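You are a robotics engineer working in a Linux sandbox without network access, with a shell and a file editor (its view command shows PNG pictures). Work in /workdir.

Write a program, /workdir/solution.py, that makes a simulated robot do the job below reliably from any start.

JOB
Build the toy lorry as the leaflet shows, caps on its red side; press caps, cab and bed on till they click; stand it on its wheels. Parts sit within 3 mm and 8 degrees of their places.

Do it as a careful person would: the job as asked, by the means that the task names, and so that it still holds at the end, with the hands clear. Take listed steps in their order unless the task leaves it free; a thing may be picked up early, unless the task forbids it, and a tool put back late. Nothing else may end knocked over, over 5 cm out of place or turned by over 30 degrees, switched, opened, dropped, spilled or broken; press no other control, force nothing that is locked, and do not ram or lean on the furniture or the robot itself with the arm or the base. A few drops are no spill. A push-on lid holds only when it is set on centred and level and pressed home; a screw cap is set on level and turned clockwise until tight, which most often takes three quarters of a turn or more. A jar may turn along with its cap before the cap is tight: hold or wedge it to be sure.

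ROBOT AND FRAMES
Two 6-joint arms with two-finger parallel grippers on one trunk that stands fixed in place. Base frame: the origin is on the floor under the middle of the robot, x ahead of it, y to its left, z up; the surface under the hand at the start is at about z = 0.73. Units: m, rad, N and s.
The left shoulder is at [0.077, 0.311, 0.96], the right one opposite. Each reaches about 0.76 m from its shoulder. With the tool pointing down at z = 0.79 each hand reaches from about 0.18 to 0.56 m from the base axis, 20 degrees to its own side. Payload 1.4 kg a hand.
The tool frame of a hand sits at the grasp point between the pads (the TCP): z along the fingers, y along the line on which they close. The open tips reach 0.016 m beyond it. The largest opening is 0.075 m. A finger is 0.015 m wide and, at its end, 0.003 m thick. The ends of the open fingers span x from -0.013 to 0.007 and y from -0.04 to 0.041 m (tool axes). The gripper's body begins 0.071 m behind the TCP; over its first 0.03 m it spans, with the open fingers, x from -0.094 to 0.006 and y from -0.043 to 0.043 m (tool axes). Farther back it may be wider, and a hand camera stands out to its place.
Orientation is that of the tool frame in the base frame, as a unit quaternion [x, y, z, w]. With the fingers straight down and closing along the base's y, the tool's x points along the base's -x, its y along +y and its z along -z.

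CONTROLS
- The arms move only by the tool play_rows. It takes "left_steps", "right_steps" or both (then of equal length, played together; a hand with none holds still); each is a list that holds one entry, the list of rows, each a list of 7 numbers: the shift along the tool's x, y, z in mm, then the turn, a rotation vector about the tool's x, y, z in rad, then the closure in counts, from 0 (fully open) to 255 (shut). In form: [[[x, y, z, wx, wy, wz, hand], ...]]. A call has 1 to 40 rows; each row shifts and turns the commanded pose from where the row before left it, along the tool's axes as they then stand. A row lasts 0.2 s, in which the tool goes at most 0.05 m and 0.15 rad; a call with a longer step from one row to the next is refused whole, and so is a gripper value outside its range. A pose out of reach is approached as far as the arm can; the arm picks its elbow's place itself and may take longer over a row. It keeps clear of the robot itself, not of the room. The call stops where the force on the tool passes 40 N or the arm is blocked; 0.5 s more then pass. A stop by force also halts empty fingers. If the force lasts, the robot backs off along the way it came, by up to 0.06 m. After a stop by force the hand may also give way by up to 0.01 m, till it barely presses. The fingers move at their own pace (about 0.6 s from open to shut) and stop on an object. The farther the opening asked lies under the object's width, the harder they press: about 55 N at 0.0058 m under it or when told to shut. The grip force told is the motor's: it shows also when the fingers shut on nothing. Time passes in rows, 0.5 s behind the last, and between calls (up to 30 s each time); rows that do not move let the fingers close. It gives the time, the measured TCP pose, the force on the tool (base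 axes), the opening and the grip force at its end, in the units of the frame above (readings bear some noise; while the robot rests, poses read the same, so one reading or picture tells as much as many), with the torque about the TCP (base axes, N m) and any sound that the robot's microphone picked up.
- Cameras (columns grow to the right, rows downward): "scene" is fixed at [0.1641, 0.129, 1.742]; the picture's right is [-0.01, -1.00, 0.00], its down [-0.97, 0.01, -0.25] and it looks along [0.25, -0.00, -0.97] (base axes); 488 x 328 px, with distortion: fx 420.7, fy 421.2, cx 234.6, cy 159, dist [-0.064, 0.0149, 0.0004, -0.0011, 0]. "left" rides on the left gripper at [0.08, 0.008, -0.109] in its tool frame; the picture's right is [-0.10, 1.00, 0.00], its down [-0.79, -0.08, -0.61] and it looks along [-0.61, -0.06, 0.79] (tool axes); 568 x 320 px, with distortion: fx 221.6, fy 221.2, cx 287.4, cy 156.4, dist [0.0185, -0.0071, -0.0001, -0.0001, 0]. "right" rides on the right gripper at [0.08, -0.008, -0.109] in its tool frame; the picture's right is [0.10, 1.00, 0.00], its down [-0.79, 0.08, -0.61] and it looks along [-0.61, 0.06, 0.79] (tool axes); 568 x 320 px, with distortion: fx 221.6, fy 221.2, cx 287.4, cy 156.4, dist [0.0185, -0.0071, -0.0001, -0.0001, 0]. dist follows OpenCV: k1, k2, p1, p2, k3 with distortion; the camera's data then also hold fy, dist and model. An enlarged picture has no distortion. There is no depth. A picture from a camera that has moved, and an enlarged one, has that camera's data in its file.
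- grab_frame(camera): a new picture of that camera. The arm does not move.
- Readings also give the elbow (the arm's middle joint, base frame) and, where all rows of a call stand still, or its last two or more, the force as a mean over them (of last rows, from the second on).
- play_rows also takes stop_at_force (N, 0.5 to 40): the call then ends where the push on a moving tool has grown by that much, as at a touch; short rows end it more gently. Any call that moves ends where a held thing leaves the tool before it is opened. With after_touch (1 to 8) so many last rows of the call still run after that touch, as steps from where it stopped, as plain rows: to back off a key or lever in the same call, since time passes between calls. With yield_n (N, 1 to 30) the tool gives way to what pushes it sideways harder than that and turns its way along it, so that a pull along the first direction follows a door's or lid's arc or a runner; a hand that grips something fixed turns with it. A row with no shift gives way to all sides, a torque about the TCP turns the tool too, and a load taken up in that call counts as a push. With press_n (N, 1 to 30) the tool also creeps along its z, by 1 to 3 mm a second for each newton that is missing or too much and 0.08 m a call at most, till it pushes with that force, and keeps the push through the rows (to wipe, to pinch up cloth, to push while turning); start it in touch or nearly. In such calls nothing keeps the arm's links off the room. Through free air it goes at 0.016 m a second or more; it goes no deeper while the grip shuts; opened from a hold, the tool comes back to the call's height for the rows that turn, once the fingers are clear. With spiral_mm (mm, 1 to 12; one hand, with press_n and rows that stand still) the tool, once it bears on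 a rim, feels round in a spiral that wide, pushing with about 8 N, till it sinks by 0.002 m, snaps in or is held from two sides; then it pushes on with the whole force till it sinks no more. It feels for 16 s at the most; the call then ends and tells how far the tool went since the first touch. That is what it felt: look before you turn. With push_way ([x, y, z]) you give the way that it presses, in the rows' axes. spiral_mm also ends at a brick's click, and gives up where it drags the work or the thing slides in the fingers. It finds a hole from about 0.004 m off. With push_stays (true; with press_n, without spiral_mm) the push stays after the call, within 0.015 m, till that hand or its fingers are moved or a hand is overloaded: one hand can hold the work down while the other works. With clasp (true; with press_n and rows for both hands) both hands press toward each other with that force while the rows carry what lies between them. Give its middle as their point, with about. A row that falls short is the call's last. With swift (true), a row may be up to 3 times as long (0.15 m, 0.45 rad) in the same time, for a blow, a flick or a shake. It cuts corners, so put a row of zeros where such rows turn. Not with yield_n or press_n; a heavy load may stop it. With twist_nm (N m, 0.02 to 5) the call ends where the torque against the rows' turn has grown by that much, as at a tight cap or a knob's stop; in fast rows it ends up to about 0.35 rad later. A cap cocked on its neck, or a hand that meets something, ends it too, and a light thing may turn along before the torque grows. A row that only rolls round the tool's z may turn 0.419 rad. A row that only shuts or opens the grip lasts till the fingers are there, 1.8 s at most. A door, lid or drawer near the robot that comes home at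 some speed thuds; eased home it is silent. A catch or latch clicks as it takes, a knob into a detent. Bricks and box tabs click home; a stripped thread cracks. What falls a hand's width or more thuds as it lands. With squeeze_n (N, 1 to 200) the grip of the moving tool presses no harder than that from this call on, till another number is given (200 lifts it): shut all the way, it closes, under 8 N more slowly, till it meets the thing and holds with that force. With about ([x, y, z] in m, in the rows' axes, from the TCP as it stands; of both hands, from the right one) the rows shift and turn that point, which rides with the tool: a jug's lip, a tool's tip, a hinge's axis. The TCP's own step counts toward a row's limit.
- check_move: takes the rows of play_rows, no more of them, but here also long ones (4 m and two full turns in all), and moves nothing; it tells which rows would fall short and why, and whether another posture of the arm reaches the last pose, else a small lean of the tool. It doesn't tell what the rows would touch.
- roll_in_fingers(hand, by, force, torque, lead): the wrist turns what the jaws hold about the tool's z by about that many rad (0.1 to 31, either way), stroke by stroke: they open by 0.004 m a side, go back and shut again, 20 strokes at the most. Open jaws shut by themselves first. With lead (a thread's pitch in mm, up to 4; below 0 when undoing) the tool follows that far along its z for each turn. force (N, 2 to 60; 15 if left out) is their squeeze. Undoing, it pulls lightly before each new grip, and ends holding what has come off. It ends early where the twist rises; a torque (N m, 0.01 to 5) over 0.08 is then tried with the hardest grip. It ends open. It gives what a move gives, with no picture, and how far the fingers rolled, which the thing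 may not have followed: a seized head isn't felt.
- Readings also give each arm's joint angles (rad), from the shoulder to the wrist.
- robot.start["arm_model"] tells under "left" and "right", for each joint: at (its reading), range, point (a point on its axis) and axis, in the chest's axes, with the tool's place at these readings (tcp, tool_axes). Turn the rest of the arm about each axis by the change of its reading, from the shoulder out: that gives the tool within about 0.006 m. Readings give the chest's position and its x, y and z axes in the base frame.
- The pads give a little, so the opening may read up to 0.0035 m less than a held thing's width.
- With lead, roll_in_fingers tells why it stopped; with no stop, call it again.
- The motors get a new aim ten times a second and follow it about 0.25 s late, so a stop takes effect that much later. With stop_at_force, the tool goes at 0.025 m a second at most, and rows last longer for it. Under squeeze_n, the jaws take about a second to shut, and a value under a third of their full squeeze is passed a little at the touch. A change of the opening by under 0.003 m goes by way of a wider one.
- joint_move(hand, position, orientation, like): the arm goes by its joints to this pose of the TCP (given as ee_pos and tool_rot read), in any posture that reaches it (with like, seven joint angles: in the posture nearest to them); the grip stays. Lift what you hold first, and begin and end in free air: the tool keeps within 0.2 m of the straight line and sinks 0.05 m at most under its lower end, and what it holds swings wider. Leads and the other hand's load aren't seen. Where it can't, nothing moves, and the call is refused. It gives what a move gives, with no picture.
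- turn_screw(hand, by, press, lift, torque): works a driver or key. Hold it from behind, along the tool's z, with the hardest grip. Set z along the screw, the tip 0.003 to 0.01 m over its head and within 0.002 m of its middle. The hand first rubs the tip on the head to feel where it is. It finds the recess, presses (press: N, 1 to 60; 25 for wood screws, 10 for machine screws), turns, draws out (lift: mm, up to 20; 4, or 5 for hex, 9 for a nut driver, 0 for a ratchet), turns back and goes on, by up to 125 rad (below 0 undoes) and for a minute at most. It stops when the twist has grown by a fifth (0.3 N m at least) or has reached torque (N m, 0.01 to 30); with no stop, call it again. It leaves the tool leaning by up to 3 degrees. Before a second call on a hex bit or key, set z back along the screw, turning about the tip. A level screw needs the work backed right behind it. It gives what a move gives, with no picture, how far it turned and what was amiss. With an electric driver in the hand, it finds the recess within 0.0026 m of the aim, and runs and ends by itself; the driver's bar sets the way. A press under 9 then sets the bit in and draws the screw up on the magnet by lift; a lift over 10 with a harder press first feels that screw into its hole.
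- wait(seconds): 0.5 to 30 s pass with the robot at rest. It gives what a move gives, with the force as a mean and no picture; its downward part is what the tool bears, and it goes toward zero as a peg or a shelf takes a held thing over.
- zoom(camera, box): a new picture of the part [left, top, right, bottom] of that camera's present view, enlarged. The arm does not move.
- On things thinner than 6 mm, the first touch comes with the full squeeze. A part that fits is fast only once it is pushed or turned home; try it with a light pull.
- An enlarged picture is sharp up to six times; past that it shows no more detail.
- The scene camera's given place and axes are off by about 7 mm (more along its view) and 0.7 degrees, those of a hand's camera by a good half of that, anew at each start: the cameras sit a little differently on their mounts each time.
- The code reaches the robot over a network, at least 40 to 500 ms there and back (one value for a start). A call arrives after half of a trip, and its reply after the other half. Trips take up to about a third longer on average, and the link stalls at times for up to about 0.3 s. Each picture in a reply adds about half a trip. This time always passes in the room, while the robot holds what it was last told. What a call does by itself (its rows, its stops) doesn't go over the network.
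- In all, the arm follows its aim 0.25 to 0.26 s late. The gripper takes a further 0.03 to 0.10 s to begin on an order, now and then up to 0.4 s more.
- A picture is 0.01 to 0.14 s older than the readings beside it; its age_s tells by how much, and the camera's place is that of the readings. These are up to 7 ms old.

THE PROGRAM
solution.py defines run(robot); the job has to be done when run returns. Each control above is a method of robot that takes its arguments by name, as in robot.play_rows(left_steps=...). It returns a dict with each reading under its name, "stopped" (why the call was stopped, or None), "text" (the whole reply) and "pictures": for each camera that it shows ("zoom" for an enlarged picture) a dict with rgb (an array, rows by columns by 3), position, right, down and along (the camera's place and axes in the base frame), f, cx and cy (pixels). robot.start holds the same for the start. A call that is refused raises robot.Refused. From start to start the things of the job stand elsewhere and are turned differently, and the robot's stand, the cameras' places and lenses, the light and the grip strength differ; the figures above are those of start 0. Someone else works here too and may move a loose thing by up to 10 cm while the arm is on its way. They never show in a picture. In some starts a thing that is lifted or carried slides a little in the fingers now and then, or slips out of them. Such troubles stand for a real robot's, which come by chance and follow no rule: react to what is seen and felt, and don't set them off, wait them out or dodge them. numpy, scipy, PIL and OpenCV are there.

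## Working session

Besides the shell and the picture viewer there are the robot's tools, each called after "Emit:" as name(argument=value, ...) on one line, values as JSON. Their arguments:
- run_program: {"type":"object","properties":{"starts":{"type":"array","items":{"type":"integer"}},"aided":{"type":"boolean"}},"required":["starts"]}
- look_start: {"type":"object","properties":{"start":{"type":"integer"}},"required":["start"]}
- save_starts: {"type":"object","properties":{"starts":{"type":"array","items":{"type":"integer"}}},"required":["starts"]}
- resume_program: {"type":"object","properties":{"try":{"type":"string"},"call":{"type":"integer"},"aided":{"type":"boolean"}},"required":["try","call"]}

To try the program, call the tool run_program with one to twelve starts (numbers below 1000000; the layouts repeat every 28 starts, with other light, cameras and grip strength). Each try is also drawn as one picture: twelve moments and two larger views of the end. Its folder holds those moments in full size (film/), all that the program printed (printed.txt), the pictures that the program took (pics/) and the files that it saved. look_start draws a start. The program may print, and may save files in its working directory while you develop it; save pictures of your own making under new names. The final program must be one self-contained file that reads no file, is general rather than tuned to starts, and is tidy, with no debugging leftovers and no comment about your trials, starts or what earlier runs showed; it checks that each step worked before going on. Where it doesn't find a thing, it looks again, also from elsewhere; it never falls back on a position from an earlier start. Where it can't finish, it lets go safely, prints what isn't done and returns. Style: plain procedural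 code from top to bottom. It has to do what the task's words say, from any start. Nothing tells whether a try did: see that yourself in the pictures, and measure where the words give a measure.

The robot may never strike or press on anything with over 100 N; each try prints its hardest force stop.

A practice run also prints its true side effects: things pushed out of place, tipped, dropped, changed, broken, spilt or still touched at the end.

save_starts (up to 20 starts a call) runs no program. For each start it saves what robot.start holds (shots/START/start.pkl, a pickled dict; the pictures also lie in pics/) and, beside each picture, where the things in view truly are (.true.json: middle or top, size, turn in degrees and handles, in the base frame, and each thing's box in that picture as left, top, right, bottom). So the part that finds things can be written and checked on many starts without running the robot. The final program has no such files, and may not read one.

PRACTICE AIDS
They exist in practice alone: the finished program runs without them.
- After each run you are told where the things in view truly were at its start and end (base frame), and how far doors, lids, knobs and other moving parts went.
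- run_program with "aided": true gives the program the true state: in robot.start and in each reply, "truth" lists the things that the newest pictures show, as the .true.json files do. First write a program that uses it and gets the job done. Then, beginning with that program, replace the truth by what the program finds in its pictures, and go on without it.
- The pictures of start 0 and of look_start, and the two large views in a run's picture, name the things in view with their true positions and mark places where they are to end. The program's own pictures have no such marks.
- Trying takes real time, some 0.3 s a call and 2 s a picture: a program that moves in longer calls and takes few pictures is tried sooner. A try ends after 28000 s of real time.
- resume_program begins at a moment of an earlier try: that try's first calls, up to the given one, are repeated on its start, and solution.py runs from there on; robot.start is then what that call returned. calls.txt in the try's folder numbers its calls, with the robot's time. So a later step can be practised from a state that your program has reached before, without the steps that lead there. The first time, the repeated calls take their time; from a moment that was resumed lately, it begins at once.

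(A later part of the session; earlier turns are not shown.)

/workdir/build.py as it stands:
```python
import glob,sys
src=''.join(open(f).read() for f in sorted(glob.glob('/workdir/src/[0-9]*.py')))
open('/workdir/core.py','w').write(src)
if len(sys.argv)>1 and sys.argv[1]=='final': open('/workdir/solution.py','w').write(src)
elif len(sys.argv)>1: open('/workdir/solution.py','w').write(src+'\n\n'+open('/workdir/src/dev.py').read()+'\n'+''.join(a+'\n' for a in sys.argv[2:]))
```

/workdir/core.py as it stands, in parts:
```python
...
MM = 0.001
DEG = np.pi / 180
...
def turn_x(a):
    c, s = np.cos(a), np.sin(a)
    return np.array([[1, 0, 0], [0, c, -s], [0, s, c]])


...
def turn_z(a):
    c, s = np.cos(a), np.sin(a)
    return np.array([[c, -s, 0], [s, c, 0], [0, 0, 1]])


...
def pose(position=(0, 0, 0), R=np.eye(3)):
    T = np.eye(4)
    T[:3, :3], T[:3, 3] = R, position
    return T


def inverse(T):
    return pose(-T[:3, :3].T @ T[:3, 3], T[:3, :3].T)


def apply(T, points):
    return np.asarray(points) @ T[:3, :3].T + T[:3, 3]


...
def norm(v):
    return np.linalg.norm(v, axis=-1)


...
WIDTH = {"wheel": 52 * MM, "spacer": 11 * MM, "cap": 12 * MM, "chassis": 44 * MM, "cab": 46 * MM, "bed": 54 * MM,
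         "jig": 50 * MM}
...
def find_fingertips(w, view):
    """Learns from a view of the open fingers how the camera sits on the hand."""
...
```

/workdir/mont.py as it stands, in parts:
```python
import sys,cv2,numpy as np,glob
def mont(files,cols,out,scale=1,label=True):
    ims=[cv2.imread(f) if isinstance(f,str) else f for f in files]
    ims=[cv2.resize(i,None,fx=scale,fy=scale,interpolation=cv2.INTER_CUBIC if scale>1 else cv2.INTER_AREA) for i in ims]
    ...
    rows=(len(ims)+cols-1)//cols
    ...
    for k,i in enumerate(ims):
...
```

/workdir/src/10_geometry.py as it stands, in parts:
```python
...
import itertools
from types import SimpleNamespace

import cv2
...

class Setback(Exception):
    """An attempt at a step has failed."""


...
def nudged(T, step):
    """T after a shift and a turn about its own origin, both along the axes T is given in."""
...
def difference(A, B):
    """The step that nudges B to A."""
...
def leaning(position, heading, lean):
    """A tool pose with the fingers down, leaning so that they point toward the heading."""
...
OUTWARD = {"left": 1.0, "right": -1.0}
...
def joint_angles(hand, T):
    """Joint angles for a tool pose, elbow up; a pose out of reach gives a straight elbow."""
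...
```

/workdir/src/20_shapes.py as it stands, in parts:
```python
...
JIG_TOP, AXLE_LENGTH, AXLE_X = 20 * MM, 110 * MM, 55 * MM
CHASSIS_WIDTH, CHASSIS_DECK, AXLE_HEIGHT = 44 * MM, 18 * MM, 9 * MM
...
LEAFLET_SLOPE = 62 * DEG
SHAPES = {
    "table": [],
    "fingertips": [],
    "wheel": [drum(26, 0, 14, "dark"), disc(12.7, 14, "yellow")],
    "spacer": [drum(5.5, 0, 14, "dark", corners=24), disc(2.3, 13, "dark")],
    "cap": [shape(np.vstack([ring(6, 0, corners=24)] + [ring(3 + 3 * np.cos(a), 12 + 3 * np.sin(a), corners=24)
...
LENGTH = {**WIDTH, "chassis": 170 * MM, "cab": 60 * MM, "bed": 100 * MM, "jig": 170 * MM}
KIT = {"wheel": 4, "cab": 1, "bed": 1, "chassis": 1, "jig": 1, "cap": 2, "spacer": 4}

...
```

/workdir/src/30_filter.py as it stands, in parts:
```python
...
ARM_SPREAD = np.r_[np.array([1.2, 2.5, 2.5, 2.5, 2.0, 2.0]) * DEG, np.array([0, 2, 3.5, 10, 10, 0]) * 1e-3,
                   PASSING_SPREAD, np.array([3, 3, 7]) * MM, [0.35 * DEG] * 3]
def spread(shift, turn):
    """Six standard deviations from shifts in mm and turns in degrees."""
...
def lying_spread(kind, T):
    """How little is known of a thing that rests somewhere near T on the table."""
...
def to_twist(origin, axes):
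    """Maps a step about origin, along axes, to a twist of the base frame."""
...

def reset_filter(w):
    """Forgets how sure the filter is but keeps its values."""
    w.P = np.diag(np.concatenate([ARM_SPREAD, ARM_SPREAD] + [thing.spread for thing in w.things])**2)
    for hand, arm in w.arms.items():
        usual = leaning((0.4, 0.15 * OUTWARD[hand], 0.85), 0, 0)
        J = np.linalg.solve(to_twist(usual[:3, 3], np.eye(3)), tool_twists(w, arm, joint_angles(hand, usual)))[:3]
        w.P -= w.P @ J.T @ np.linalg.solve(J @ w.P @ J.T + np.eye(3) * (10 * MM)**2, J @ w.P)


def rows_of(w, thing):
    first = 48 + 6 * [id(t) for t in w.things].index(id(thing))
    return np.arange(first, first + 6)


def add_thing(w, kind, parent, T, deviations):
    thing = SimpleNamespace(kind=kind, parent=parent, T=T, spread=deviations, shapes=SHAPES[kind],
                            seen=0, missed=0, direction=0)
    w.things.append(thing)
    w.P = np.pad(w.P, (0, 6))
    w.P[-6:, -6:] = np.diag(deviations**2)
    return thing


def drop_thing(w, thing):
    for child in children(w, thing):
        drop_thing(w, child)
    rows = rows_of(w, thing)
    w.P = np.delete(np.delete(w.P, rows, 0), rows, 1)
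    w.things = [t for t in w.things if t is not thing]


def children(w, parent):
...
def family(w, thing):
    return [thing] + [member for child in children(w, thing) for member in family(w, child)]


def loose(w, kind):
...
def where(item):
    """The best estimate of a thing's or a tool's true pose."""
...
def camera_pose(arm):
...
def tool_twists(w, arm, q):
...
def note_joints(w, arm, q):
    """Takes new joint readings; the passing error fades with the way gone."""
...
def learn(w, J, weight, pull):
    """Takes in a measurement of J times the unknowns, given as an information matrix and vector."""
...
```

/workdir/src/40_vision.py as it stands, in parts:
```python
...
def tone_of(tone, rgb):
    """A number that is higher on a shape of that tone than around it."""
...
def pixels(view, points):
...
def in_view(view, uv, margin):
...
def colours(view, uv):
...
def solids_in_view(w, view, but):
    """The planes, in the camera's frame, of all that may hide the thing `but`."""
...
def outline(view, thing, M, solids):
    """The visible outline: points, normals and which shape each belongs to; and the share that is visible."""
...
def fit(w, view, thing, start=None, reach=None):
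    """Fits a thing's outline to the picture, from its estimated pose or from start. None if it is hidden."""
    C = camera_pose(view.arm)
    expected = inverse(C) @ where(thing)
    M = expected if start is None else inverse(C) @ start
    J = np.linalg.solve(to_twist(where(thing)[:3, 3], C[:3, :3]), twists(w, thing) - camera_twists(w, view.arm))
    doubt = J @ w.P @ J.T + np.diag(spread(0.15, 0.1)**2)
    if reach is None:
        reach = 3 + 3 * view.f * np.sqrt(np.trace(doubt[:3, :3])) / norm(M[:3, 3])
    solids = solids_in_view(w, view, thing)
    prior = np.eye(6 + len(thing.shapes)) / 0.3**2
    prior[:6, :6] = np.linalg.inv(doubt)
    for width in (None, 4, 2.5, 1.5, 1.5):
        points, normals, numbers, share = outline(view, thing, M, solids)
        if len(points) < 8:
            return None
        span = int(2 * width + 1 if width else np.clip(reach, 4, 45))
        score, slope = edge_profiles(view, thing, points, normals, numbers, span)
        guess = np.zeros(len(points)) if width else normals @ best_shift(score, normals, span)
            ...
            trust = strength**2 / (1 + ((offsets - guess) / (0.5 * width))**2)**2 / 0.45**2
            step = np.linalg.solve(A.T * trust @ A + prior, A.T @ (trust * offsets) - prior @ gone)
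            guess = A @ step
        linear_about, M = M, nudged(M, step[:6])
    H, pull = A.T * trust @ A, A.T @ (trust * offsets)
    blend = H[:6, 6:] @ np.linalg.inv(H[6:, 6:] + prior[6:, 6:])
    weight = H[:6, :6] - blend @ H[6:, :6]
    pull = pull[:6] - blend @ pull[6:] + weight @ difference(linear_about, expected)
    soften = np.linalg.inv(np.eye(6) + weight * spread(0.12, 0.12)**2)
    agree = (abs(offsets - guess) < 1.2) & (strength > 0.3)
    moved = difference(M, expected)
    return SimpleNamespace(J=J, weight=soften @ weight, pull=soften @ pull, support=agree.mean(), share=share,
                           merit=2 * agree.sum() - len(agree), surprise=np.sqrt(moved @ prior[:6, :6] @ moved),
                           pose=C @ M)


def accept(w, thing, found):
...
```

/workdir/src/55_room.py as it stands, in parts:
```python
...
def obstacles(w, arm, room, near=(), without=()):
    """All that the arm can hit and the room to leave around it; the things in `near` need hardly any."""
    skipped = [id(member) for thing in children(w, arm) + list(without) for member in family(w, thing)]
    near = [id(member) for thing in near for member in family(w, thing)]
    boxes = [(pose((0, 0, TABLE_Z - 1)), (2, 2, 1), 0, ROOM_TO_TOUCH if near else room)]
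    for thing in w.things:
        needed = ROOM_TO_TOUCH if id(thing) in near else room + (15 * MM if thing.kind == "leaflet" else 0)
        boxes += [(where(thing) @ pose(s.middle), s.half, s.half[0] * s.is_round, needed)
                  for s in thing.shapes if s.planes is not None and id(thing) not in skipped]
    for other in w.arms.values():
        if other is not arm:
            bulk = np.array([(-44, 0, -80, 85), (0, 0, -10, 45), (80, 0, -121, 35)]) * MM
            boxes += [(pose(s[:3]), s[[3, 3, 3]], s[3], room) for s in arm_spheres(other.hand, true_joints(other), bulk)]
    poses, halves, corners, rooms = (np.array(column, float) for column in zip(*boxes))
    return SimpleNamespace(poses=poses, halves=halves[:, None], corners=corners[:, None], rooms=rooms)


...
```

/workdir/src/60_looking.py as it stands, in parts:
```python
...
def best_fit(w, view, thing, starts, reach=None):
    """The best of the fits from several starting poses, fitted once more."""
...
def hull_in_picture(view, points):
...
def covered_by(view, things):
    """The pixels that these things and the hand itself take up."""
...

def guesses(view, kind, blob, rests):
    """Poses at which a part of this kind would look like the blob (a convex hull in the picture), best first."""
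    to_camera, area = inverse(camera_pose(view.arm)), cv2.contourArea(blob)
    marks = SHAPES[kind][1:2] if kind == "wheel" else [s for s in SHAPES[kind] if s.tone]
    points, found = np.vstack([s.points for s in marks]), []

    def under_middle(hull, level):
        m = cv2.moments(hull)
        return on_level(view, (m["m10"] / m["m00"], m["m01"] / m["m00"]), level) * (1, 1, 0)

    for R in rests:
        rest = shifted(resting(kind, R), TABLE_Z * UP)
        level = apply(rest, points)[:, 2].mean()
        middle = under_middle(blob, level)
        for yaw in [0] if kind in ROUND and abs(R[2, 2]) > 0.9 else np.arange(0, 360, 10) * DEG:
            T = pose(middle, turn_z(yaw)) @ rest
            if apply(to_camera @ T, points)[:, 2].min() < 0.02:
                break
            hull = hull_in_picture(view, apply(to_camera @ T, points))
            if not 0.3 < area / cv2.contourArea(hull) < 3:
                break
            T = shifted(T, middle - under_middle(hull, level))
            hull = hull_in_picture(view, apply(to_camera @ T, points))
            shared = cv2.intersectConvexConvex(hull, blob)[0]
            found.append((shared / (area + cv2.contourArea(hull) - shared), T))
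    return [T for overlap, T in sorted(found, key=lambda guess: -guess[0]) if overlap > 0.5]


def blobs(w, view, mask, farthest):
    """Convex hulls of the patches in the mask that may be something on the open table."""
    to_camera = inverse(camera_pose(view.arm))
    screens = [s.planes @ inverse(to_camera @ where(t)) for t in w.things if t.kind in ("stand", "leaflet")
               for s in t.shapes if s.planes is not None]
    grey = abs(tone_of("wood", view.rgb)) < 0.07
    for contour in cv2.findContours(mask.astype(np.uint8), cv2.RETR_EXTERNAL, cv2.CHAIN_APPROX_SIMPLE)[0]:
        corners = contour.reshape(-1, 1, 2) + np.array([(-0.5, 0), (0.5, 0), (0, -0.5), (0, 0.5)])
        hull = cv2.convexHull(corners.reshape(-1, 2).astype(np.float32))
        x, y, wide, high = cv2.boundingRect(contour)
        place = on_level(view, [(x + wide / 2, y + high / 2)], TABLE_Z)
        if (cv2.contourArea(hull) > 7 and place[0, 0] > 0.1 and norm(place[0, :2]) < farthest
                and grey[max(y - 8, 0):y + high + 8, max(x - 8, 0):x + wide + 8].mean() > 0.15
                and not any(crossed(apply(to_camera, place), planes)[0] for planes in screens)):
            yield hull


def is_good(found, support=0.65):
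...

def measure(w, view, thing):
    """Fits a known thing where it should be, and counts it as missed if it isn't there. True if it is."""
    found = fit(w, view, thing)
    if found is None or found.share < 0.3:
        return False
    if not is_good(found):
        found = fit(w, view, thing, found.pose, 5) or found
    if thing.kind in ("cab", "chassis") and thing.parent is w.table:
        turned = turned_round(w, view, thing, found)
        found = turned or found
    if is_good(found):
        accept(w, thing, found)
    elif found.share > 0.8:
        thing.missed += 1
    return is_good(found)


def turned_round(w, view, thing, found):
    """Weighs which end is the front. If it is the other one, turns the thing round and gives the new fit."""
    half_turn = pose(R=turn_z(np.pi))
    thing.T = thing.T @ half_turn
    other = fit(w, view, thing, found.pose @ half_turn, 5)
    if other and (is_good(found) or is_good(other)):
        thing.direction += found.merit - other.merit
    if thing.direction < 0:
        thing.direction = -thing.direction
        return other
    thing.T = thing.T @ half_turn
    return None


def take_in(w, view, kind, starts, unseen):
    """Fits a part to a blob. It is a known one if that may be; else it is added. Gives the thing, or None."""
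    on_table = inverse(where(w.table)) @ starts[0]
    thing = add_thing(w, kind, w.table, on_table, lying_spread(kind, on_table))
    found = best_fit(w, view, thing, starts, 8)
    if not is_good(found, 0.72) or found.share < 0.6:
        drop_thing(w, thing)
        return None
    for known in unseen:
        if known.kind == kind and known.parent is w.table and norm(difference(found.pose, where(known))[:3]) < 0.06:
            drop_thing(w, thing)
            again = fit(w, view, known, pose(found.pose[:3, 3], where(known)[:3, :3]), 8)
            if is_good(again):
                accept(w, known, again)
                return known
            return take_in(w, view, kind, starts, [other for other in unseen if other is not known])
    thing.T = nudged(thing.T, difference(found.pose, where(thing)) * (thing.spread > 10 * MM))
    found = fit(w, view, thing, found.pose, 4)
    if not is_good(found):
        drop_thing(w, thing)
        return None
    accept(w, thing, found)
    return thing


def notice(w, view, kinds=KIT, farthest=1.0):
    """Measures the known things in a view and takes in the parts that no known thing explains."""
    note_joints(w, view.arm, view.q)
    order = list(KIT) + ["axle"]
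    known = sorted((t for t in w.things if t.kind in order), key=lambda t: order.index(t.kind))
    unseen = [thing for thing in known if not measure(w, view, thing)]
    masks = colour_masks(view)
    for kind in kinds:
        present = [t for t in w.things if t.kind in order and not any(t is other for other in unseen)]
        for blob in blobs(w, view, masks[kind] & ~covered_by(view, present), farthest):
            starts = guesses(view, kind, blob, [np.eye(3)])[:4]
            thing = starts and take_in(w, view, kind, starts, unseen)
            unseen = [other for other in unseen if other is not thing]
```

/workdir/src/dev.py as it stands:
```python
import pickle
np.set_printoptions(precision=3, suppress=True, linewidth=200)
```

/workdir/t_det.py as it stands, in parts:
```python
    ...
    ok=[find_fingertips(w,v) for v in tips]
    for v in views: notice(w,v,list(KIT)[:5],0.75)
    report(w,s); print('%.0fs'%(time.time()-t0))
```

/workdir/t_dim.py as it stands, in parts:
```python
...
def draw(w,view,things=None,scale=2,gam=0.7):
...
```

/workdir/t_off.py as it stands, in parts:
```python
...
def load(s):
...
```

View /workdir/v/m.png

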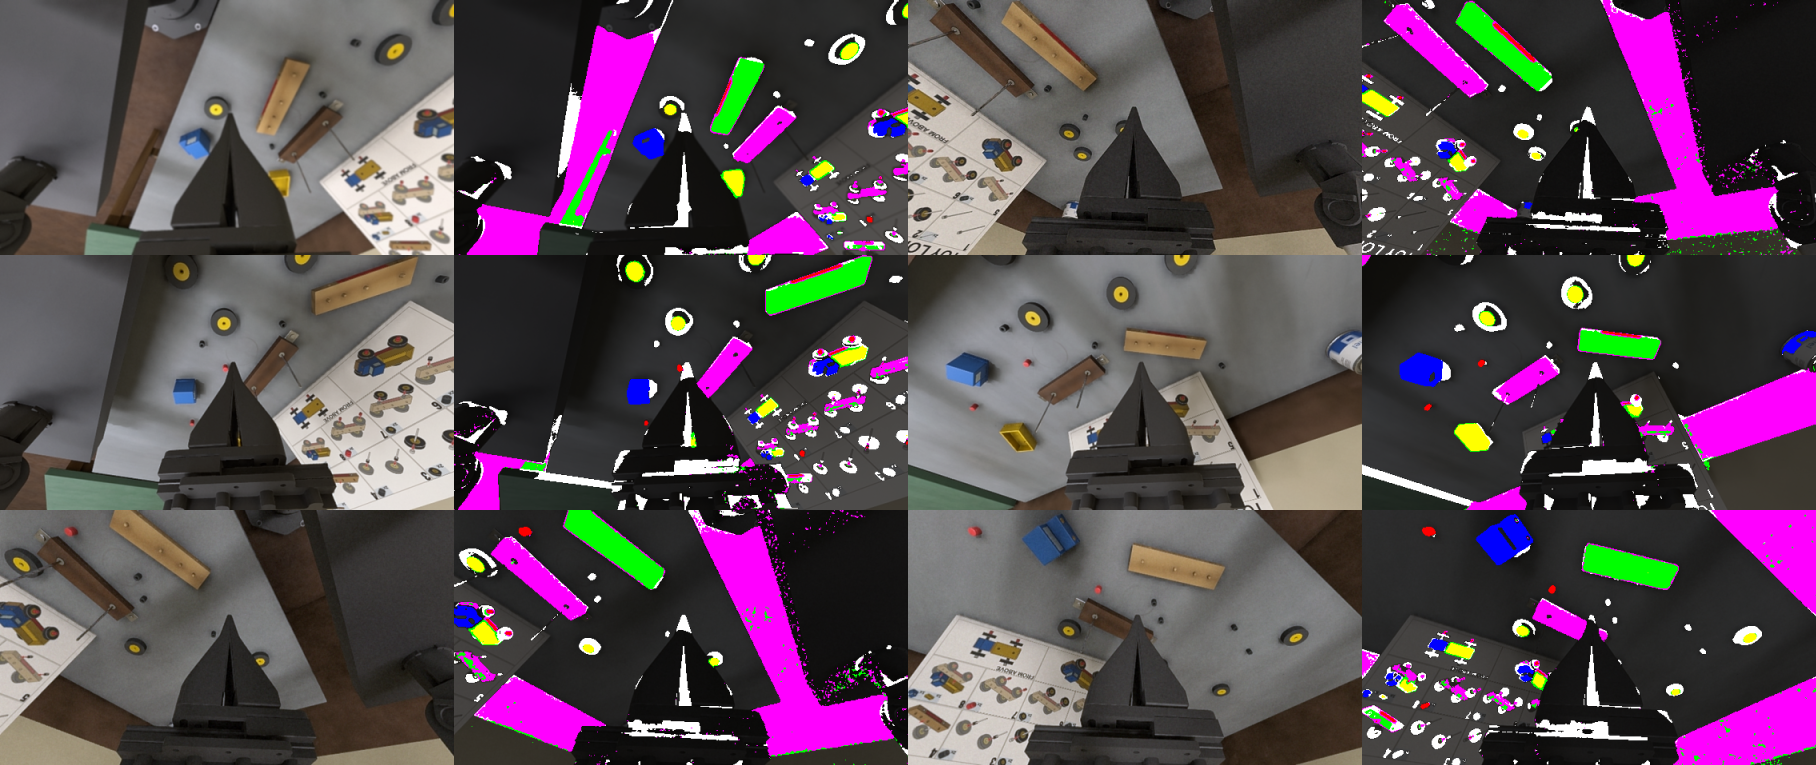

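```bash
cd /workdir && python3 - <<'E'
p='/workdir/src/60_looking.py'; s=open(p).read()
s=s.replace('''        if (cv2.contourArea(hull) > 7 and place[0, 0] > 0.1 and norm(place[0, :2]) < farthest
''','''        if (7 < cv2.contourArea(hull) < 1.8 * mask[y:y + high, x:x + wide].sum()
                and place[0, 0] > 0.1 and norm(place[0, :2]) < farthest
''')
a=s.index("def measure("); b=s.index("def take_in(")
s=s[:a]+'''def measure(w, view, thing):
    """Fits a known thing where it should be. True if it is there."""
    found = fit(w, view, thing)
    if found is None or found.share < 0.3:
        return False
    if not is_good(found):
        found = fit(w, view, thing, found.pose, 5) or found
    if thing.kind in ("cab", "chassis") and thing.parent is w.table and not children(w, thing):
        found = facing_right_way(w, view, thing, found)
    if is_good(found):
        accept(w, thing, found)
    return is_good(found)


def stripe_seen(view, T):
    """Above zero where the red stripe shows on a chassis at the pose T, below zero where it should but doesn't."""
    M = inverse(camera_pose(view.arm)) @ T
    points = apply(M, [(x, -CHASSIS_WIDTH / 2, AXLE_HEIGHT) for x in np.linspace(-35 * MM, 35 * MM, 15)])
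    high = 12 * MM * view.f * (M[:3, 1] @ points[7]) / norm(points[7])**2
    if high < 2.5 or points[:, 2].min() < 0.01:
        return 0
    uv = pixels(view, points)
    rgb = colours(view, uv[None])[0]
    return np.sign(tone_of("red", rgb) - 0.2)[in_view(view, uv, 2) & (tone_of("wood", rgb) > 0.12)].sum()


def facing_right_way(w, view, thing, found):
    """Weighs which end is the front, turns the thing round if it is the other one, and gives the fit that holds."""
    half_turn = pose(R=turn_z(np.pi))
    thing.T = thing.T @ half_turn
    other = fit(w, view, thing, found.pose @ half_turn, 5)
    if other and (is_good(found) or is_good(other)):
        stripe = stripe_seen(view, found.pose) - stripe_seen(view, other.pose)
        thing.direction += found.merit - other.merit if thing.kind == "cab" else stripe
    if thing.direction < 0:
        thing.direction = -thing.direction
        return other
    thing.T = thing.T @ half_turn
    return found


def is_gone(w, view, thing, mask):
    """Whether the thing's place is in plain view and shows hardly any of its colour."""
    M = inverse(camera_pose(view.arm)) @ where(thing)
    if outline(view, thing, M, solids_in_view(w, view, thing))[3] < 0.7:
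        return False
    hull = hull_in_picture(view, apply(M, coloured_points(thing.kind)))
    place = cv2.fillConvexPoly(np.zeros(mask.shape, np.uint8), np.rint(hull).astype(np.int32), 1)
    near = cv2.dilate(place, np.ones((7, 7))) > 0
    return place.sum() > 25 and mask[near].sum() < 0.2 * place.sum()


'''+s[b:]
s=s.replace('''    marks = SHAPES[kind][1:2] if kind == "wheel" else [s for s in SHAPES[kind] if s.tone]
    points, found = np.vstack([s.points for s in marks]), []
''','''    points, found = coloured_points(kind), []
''')
s=s.replace('''def guesses(''','''def coloured_points(kind):
    """The corners of that part of a thing which shows in its colour mask."""
    return np.vstack([s.points for s in SHAPES[kind][kind == "wheel":] if s.tone])


def guesses(''')
s+='''    for thing in unseen:
        if thing.parent is w.table and thing.kind != "jig" and is_gone(w, view, thing, masks[thing.kind]):
            thing.missed += 1
            if thing.missed >= min(thing.seen, 2):
                drop_thing(w, thing)


def find_leaflet(w, views):
    """The leaflet stands behind the jig: tries its light sheet at all places there."""
    edges = [(x, 0, 0, 1) for x in range(-200, 201, 25)] + [(side * 210, y, -side, 0) for side in (-1, 1)
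                                                           for y in range(20, 200, 25)]
    pairs = np.array([[(x + k * dx, y + k * dy, 0) for k in (9, -9)] for x, y, dx, dy in edges]) * MM
    behind = where(w.jig) @ pose(R=turn_z(0 if where(w.jig)[:2, 1] @ where(w.jig)[:2, 3] > 0 else np.pi))
    places = [behind @ pose((x * MM, y * MM, 0), turn_z(yaw * DEG) @ turn_x(LEAFLET_SLOPE))
              for x in range(-240, 241, 15) for y in range(40, 280, 8) for yaw in range(-15, 16, 3)]
    points = np.array([apply(T, pairs) for T in places], np.float32)
    score = np.zeros(len(places))
    for view in views:
        note_joints(w, view.arm, view.q)
        light = np.where(covered_by(view, []), np.nan, tone_of("light", view.rgb)).astype(np.float32)
        seen = apply(inverse(camera_pose(view.arm)).astype(np.float32), points).reshape(len(places), -1, 3)
        uv = np.where(seen[..., 2:] > 0.02, pixels(view, seen), -9).astype(np.float32)
        level = cv2.remap(light, uv, None, cv2.INTER_NEAREST, borderValue=np.nan)
        score += np.nansum(np.clip(level[:, ::2] - level[:, 1::2], -0.15, 0.15), 1)
    add_thing(w, "leaflet", w.table, inverse(where(w.table)) @ places[score.argmax()], spread(0, 0))


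def read_survey(w, views):
    """Finds the big parts first, which shows where the jig and the leaflet are, and then all the rest."""
    for view in views:
        notice(w, view, ("wheel", "cab", "bed", "chassis", "jig"), farthest=0.75)
    jigs = sorted(loose(w, "jig"), key=lambda thing: thing.seen)
    if not jigs:
        return False
    w.jig = jigs.pop()
    for thing in jigs:
        drop_thing(w, thing)
    w.axles = [add_thing(w, "axle", w.jig, pose((x, 0, JIG_TOP)), spread((0.3, 0.3, 0.1), (0.2, 0.2, 0)))
               for x in (-AXLE_X, AXLE_X)]
    find_leaflet(w, views)
    for view in views:
        notice(w, view)
    return True
'''
s=s.replace("def notice(w, view, kinds=KIT,","def notice(w, view, kinds=PARTS,")
open(p,'w').write(s)
p='/workdir/src/20_shapes.py'; s=open(p).read()
s=s.replace('''KIT = {"wheel": 4, "cab": 1, "bed": 1, "chassis": 1, "jig": 1, "cap": 2, "spacer": 4}''','''PARTS = {"wheel": 4, "cab": 1, "bed": 1, "chassis": 1, "cap": 2, "spacer": 4}''')
open(p,'w').write(s)
p='/workdir/src/60_looking.py'; s=open(p).read()
s=s.replace('''order = list(KIT) + ["axle"]''','''order = ["wheel", "jig", "cab", "bed", "chassis", "axle", "cap", "spacer"]''')
open(p,'w').write(s)
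E
python3 build.py; sed -i 's/    for v in views: notice(w,v,list(KIT)\[:5\],0.75)/    read_survey(w,views)/' t_det.py; python3 t_det.py
```

```text
0 bed19/0:9(0°) cab12/0:11(0° d258) cap2/0:10 cap2/0:9 cap9/0:8 cha20/0:9(-0° d146) jig15/0:11(0°) leaflet [0.617 0.078] -84 spa5/0:12 spa6/0:12 spa6/0:14 spa8/0:11 whe10/0:13 whe16/0:10 whe8/0:13 whe9/0:12
9s
1 bed10/0:15(1°) cab18/0:17(2° d360) cap2/0:18 cap3/0:18 cap5/0:8 cha12/0:13(1° d75) jig18/0:12(1°) leaflet [0.634 0.149] -86 spa1/0:[ 0.52 -0.16] spa1/0:[ 0.52 -0.16] spa5/0:8 spa6/0:10 spa8/0:[0.59 0.2 ] whe10/0:7 whe10/0:8 whe12/0:10 whe15/0:11
9s
2 bed10/0:19(2°) cab10/0:10(2° d235) cap7/0:14 cap7/0:17 cha17/0:11(1° d88) jig18/0:15(2°) leaflet [0.71  0.019] -88 spa1/0:[ 0.21 -0.13] spa10/0:13 spa7/0:14 spa8/0:13 spa9/0:14 whe12/0:8 whe14/0:12 whe18/0:16 whe18/0:18
9s
3 bed15/0:7(0°) cab10/0:5(0° d169) cap9/0:8 cap9/0:8 cha20/0:10(1°) jig14/0:8(0°) leaflet [0.685 0.118] -90 spa5/0:13 spa6/0:10 spa9/0:9 spa9/0:9 whe14/0:8 whe16/0:8 whe16/0:9 whe4/0:11
8s
5 bed10/0:12(-2°) cab14/0:8(-1° d253) cap6/0:11 cap9/0:12 cha18/0:8(-1° d45) jig19/0:12(-1°) leaflet [ 0.639 -0.04 ] -97 spa1/0:[ 0.18 -0.52] spa1/0:[0.91 0.17] spa6/0:14 spa7/0:11 spa9/0:10 whe10/0:12 whe11/0:16 whe14/0:15 whe14/0:15
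9s
6 bed13/0:5(1°) cab10/0:9(1° d209) cap5/0:10 cap9/0:6 cha18/0:3(1° d30) jig16/0:5(1°) leaflet [0.648 0.134] -92 spa1/0:[ 0.19 -0.51] spa6/0:3 spa8/0:4 spa9/0:6 whe10/0:3 whe11/0:4 whe13/0:5 whe16/0:3
8s
7 bed16/0:4(-0°) cab18/0:3(0° d475) cap6/0:4 cap9/0:2 cha17/0:4(0° d146) jig17/0:5(-0°) leaflet [0.59  0.251] -48 spa4/0:7 spa5/0:5 spa5/0:7 spa6/0:5 whe10/0:7 whe10/0:7 whe15/0:5 whe16/0:5
9s
8 bed12/0:4(-0°) bed4/0:3(0°) cab11/0:4(-0° d220) cap9/0:3 cap9/0:3 cha11/0:3(-0° d64) jig16/0:3(-0°) leaflet [ 0.812 -0.053] -84 spa6/0:6 spa7/0:4 spa8/0:4 spa9/0:5 whe12/0:5 whe14/0:5 whe20/0:3 whe7/0:5
8s
10 bed12/0:9(2°) cab13/0:11(1° d310) cap5/0:13 cap9/0:13 cha19/0:12(2° d60) jig18/0:15(1°) leaflet [ 0.702 -0.191] -83 spa1/0:[ 0.21 -0.13] spa7/0:16 spa7/0:19 spa8/0:13 spa8/0:14 whe10/0:23 whe11/0:18 whe16/0:17 whe16/0:19
9s
11 bed5/0:18(-1°) cab16/0:11(-1° d342) cap5/0:18 cap8/0:14 cha18/0:8(-1° d75) jig14/0:13(-1°) leaflet [0.742 0.047] -49 spa2/0:[ 0.5 -0. ] spa3/0:9 spa4/0:[0.2  0.05] spa9/0:10 spa9/0:12 whe12/0:13 whe12/0:7 whe16/0:10 whe9/0:4
9s
13 bed12/0:3(0°) cab10/0:4(0° d218) cap1/0:[ 0.48 -0.82] cap4/0:3 cap4/0:4 cha12/0:3(-0° d45) jig18/0:4(0°) leaflet [ 0.599 -0.03 ] -93 spa10/0:4 spa5/0:4 spa5/0:5 spa7/0:3 whe10/0:5 whe11/0:5 whe14/0:4 whe16/0:4
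9s
```

```bash
cd /workdir && cat > t_m.py <<'E'
from t_off import *
ims=[]
for s,ks in ((5,(0,1,4)),(6,(0,1,4)),(1,(0,1,8))):
    w,tips,views=load(s); [find_fingertips(w,v) for v in tips]; read_survey(w,views)
    for k in ks:
        v=views[k]; notice(w,v); ims.append(draw(w,v,[t for t in w.things if t.kind in('spacer','leaflet','axle','cap')],scale=1))
mont(ims,3,'v/m.png',1)
E
python3 t_m.py
```

```text
(no output)
```

View /workdir/v/m.png

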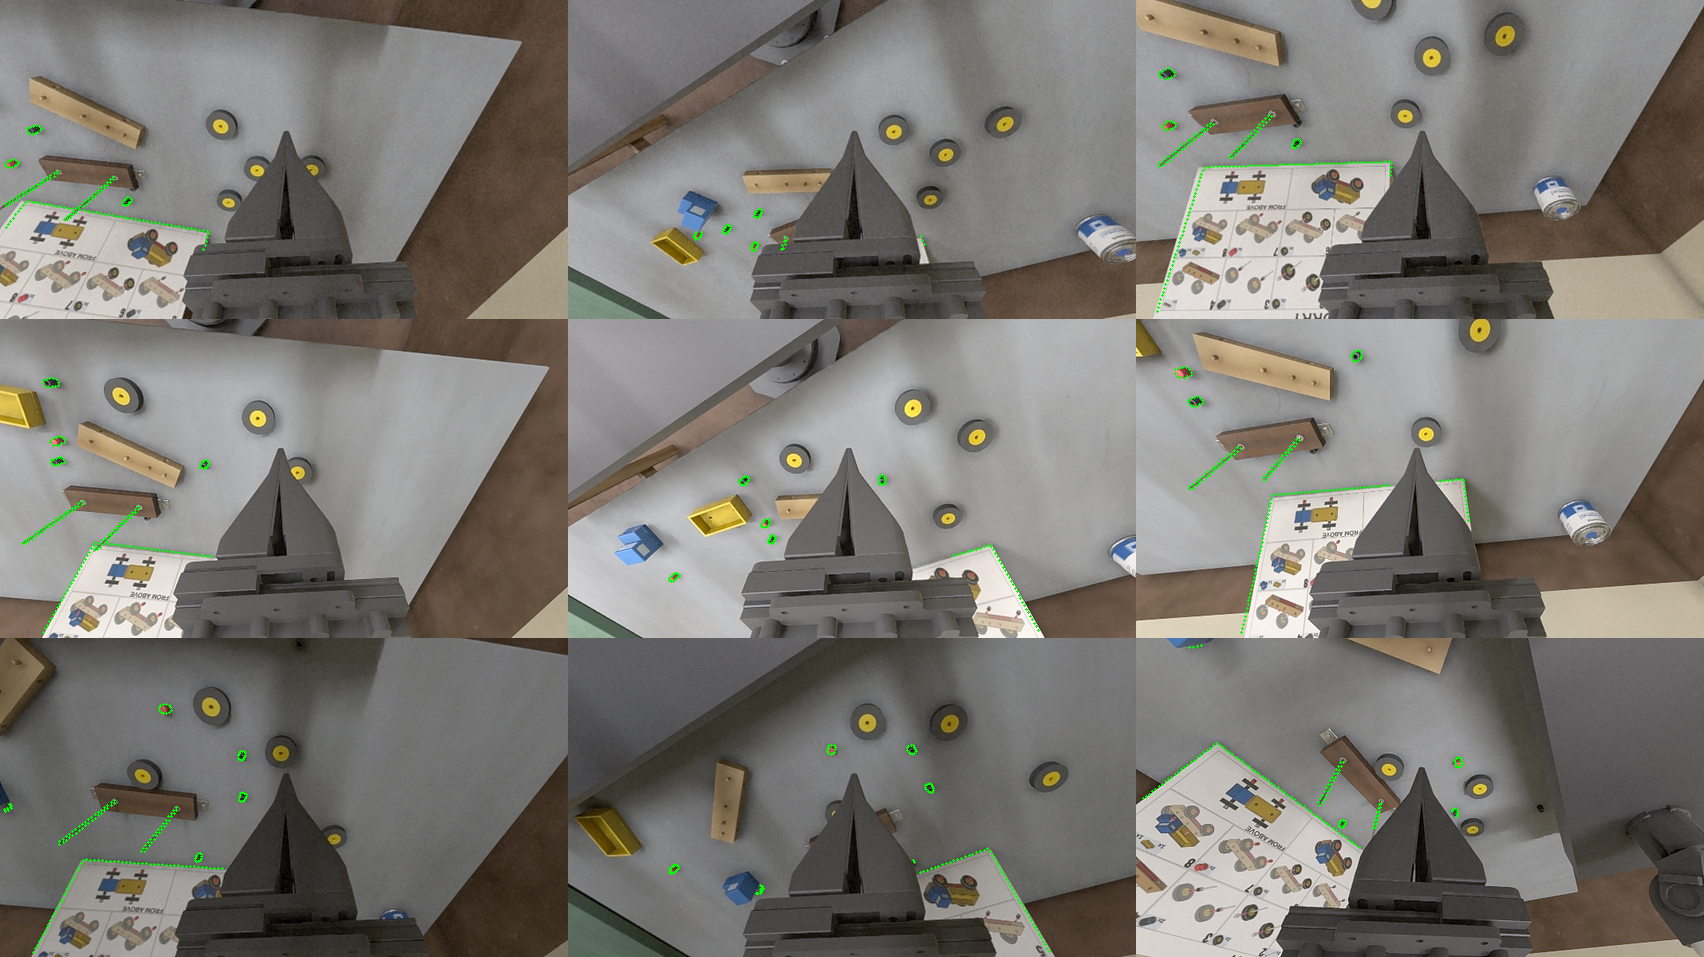

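```bash
cd /workdir && python3 - <<'E'
p='/workdir/src/40_vision.py'; s=open(p).read()
s=s.replace("    doubt = J @ w.P @ J.T + np.diag(spread(0.15, 0.1)**2)\n","    noise = spread(0.1 + 0.25 * norm(M[:3, 3]) / MM / view.f, 0.12)**2\n    doubt = J @ w.P @ J.T + np.diag(noise)\n")
s=s.replace("weight * spread(0.12, 0.12)**2)","weight * noise)")
s=s.replace("np.eye(6 + len(thing.shapes)) / 0.3**2","np.eye(6 + len(thing.shapes)) / 0.5**2")
s=s.replace("                           pose=C @ M)","                           contrast=np.percentile(strength[numbers == numbers[0]], 25), pose=C @ M)")
open(p,'w').write(s)
p='/workdir/src/60_looking.py'; s=open(p).read()
a=s.index("def take_in("); b=s.index("def notice(")
s=s[:a]+'''def take_in(w, view, kind, starts, unseen):
    """Fits a part to a blob: a known one that may be there, or else a new one. Gives the thing, or None."""
    on_table = inverse(where(w.table)) @ starts[0]
    thing = add_thing(w, kind, w.table, on_table, lying_spread(kind, on_table))
    found = best_fit(w, view, thing, starts, 8)
    if found is not None:
        thing.T = nudged(thing.T, difference(found.pose, where(thing)) * (thing.spread > 10 * MM))
        found = fit(w, view, thing, found.pose, 4)
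    if not is_good(found, 0.72) or found.share < 0.6 or (kind == "spacer" and found.contrast < 0.55):
        drop_thing(w, thing)
        return None
    thing.shapes = []
    for known in [other for other in loose(w, kind) if any(other is t for t in unseen)]:
        apart = norm(found.pose[:2, 3] - where(known)[:2, 3])
        again = fit(w, view, known, pose(found.pose[:3, 3], where(known)[:3, :3]), 8) if apart < 0.06 else None
        if is_good(again):
            accept(w, known, again)
            drop_thing(w, thing)
            return known
        if apart < WIDTH[kind] and not children(w, known):
            thing.seen = known.seen
            drop_thing(w, known)
    thing.shapes = SHAPES[kind]
    found = fit(w, view, thing, found.pose, 4) or found
    accept(w, thing, found)
    return thing


'''+s[b:]
s=s.replace('''        if thing.parent is w.table and thing.kind != "jig" and is_gone(w, view, thing, masks[thing.kind]):
''','''        if thing.kind in PARTS and any(thing is t for t in loose(w, thing.kind)) and is_gone(w, view, thing, masks[thing.kind]):
''')
open(p,'w').write(s)
# things compare by identity
p='/workdir/src/30_filter.py'; s=open(p).read()
s=s.replace("thing = SimpleNamespace(kind=kind, parent=parent, T=T, spread=deviations, shapes=SHAPES[kind],\n                            seen=0, missed=0, direction=0)","thing = Record(kind=kind, parent=parent, T=T, spread=deviations, shapes=SHAPES[kind], seen=0, missed=0, direction=0)")
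s=s.replace("[id(t) for t in w.things].index(id(thing))","w.things.index(thing)").replace("    w.things = [t for t in w.things if t is not thing]","    w.things.remove(thing)")
a=s.index("def reset_filter"); b=s.index("def rows_of")
s=s[:a]+'''def start_filter(w):
    """The joint offsets may be large, but they leave the tool near its reading in a usual posture."""
    w.P = np.diag(np.r_[ARM_SPREAD, ARM_SPREAD]**2)
    for hand, arm in w.arms.items():
        usual = leaning((0.4, 0.15 * OUTWARD[hand], 0.85), 0, 0)
        J = np.linalg.solve(to_twist(usual[:3, 3], np.eye(3)), tool_twists(w, arm, joint_angles(hand, usual)))[:3]
        learn(w, J, np.eye(3) / (10 * MM)**2, np.zeros(3))


'''+s[b:]
open(p,'w').write(s)
p='/workdir/src/10_geometry.py'; s=open(p).read()
s=s.replace("from types import SimpleNamespace\n","").replace('''class Setback''','''class Record:
    """Named values."""

    def __init__(self, **values):
        self.__dict__.update(values)


class Setback''')
open(p,'w').write(s)
p='/workdir/src/60_looking.py'; s=open(p).read()
s=s.replace("if any(other is t for t in unseen)]","if other in unseen]").replace("not any(t is other for other in unseen)","t not in unseen").replace("any(thing is t for t in loose(w, thing.kind))","thing in loose(w, thing.kind)")
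open(p,'w').write(s)
p='/workdir/src/55_room.py'; s=open(p).read()
s=s.replace("[id(member) for","[member for").replace("id(thing)","thing")
open(p,'w').write(s)
E
sed -i 's/SimpleNamespace/Record/g; s/reset_filter/start_filter/g' src/*.py t_*.py; python3 build.py; python3 t_det.py
```

```text
0 bed20/0:10(0°) cab12/0:12(0° d246) cap6/0:11 cap9/0:10 cha20/0:11(-0° d146) jig17/0:12(0°) leaflet [0.615 0.077] -84 spa5/0:13 spa6/0:13 spa6/0:14 spa8/0:12 whe10/0:14 whe16/0:12 whe8/0:14 whe9/0:13
9s
1 bed10/0:14(1°) cab18/0:15(1° d371) cap4/0:16 cap5/0:8 cha12/0:12(1° d90) jig18/0:10(1°) leaflet [0.634 0.147] -86 spa5/0:7 spa6/0:9 spa8/0:[0.59 0.2 ] whe10/0:7 whe10/0:7 whe12/0:8 whe15/0:10
9s
2 bed15/0:16(2°) cab10/0:7(2° d230) cap7/0:12 cap7/0:14 cha20/0:10(1° d90) jig18/0:13(2°) leaflet [0.714 0.017] -88 spa10/0:13 spa7/0:11 spa8/0:12 spa9/0:12 whe12/0:6 whe14/0:12 whe18/0:15 whe18/0:18
9s
3 bed15/0:9(0°) cab10/0:8(0° d182) cap9/0:10 cap9/0:9 cha20/0:10(0°) jig14/0:10(0°) leaflet [0.676 0.115] -90 spa5/0:13 spa6/0:11 spa9/0:10 spa9/0:11 whe14/0:10 whe16/0:10 whe16/0:10 whe4/0:12
8s
5 bed10/0:13(-1°) cab14/0:9(-1° d240) cap6/0:11 cap9/0:12 cha20/0:8(-1° d75) jig19/0:12(-1°) leaflet [ 0.637 -0.039] -97 spa1/0:[0.78 0.54] spa6/0:13 spa7/0:11 spa9/0:10 whe10/0:10 whe11/0:15 whe14/0:14 whe14/0:14
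9s
6 bed15/0:4(1°) cab10/0:8(1° d207) cap5/0:9 cap9/0:4 cha20/0:2(1° d31) jig16/0:4(1°) leaflet [0.646 0.133] -92 spa1/0:[0.77 0.62] spa6/0:2 spa8/0:2 spa9/0:4 whe10/0:2 whe11/0:4 whe13/0:4 whe16/0:2
9s
7 bed15/0:7(-1°) cab18/0:6(0° d470) cap6/0:5 cap9/0:5 cha17/0:6(-0° d146) jig16/0:6(-0°) leaflet [0.587 0.25 ] -48 spa5/0:7 spa5/0:8 spa6/0:7 spa7/0:6 whe10/0:7 whe10/0:9 whe16/0:6 whe16/0:7
8s
8 bed15/0:2(0°) cab12/0:3(-0° d250) cap9/0:1 cap9/0:2 cha18/0:1(-0° d113) jig16/0:1(-0°) leaflet [ 0.809 -0.051] -84 spa6/0:3 spa7/0:2 spa8/0:2 spa9/0:2 whe12/0:2 whe12/0:3 whe14/0:3 whe20/0:1
6s
10 bed12/0:9(2°) cab13/0:11(1° d283) cap5/0:13 cap9/0:13 cha20/0:12(2° d60) jig18/0:15(1°) leaflet [ 0.698 -0.194] -83 spa7/0:16 spa7/0:19 spa8/0:14 spa8/0:14 whe10/0:22 whe12/0:18 whe16/0:16 whe16/0:19
8s
11 bed5/0:18(-1°) cab16/0:11(-1° d336) cap5/0:17 cap8/0:14 cha20/0:9(-1° d75) jig14/0:13(-1°) leaflet [0.74  0.047] -49 spa3/0:7 spa4/0:[0.2  0.05] spa9/0:10 spa9/0:11 whe12/0:13 whe12/0:7 whe16/0:11 whe9/0:4
7s
13 bed12/0:5(0°) cab10/0:6(0° d203) cap1/0:[ 0.48 -0.82] cap4/0:5 cap5/0:5 cha18/0:5(-0° d75) jig18/0:6(0°) leaflet [ 0.596 -0.03 ] -93 spa10/0:6 spa5/0:6 spa5/0:7 spa7/0:6 whe10/0:6 whe12/0:6 whe14/0:6 whe16/0:6
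9s
```

```bash
cd /workdir && ls && wc -l src/*.py && cat build.py
```

```text
__pycache__
an1.py
an2.py
an3.py
build.py
core.py
kin0.py
lib.py
meas.py
mont.py
p_survey.py
pics
runs
shots
solution.py
src
start0
t_cal.py
t_col.py
t_det.py
t_dim.py
t_fing.py
t_fing2.py
t_lag.py
t_m.py
t_off.py
t_rect.py
t_stand.py
v
  157 src/10_geometry.py
   85 src/20_shapes.py
  173 src/30_filter.py
  195 src/40_vision.py
   55 src/50_motion.py
  123 src/55_room.py
  276 src/60_looking.py
   16 src/90_run.py
    2 src/dev.py
 1082 total
import glob,sys
src=''.join(open(f).read() for f in sorted(glob.glob('/workdir/src/[0-9]*.py')))
open('/workdir/core.py','w').write(src)
if len(sys.argv)>1 and sys.argv[1]=='final': open('/workdir/solution.py','w').write(src)
elif len(sys.argv)>1: open('/workdir/solution.py','w').write(src+'\n\n'+open('/workdir/src/dev.py').read()+'\n'+''.join(a+'\n' for a in sys.argv[2:]))
```

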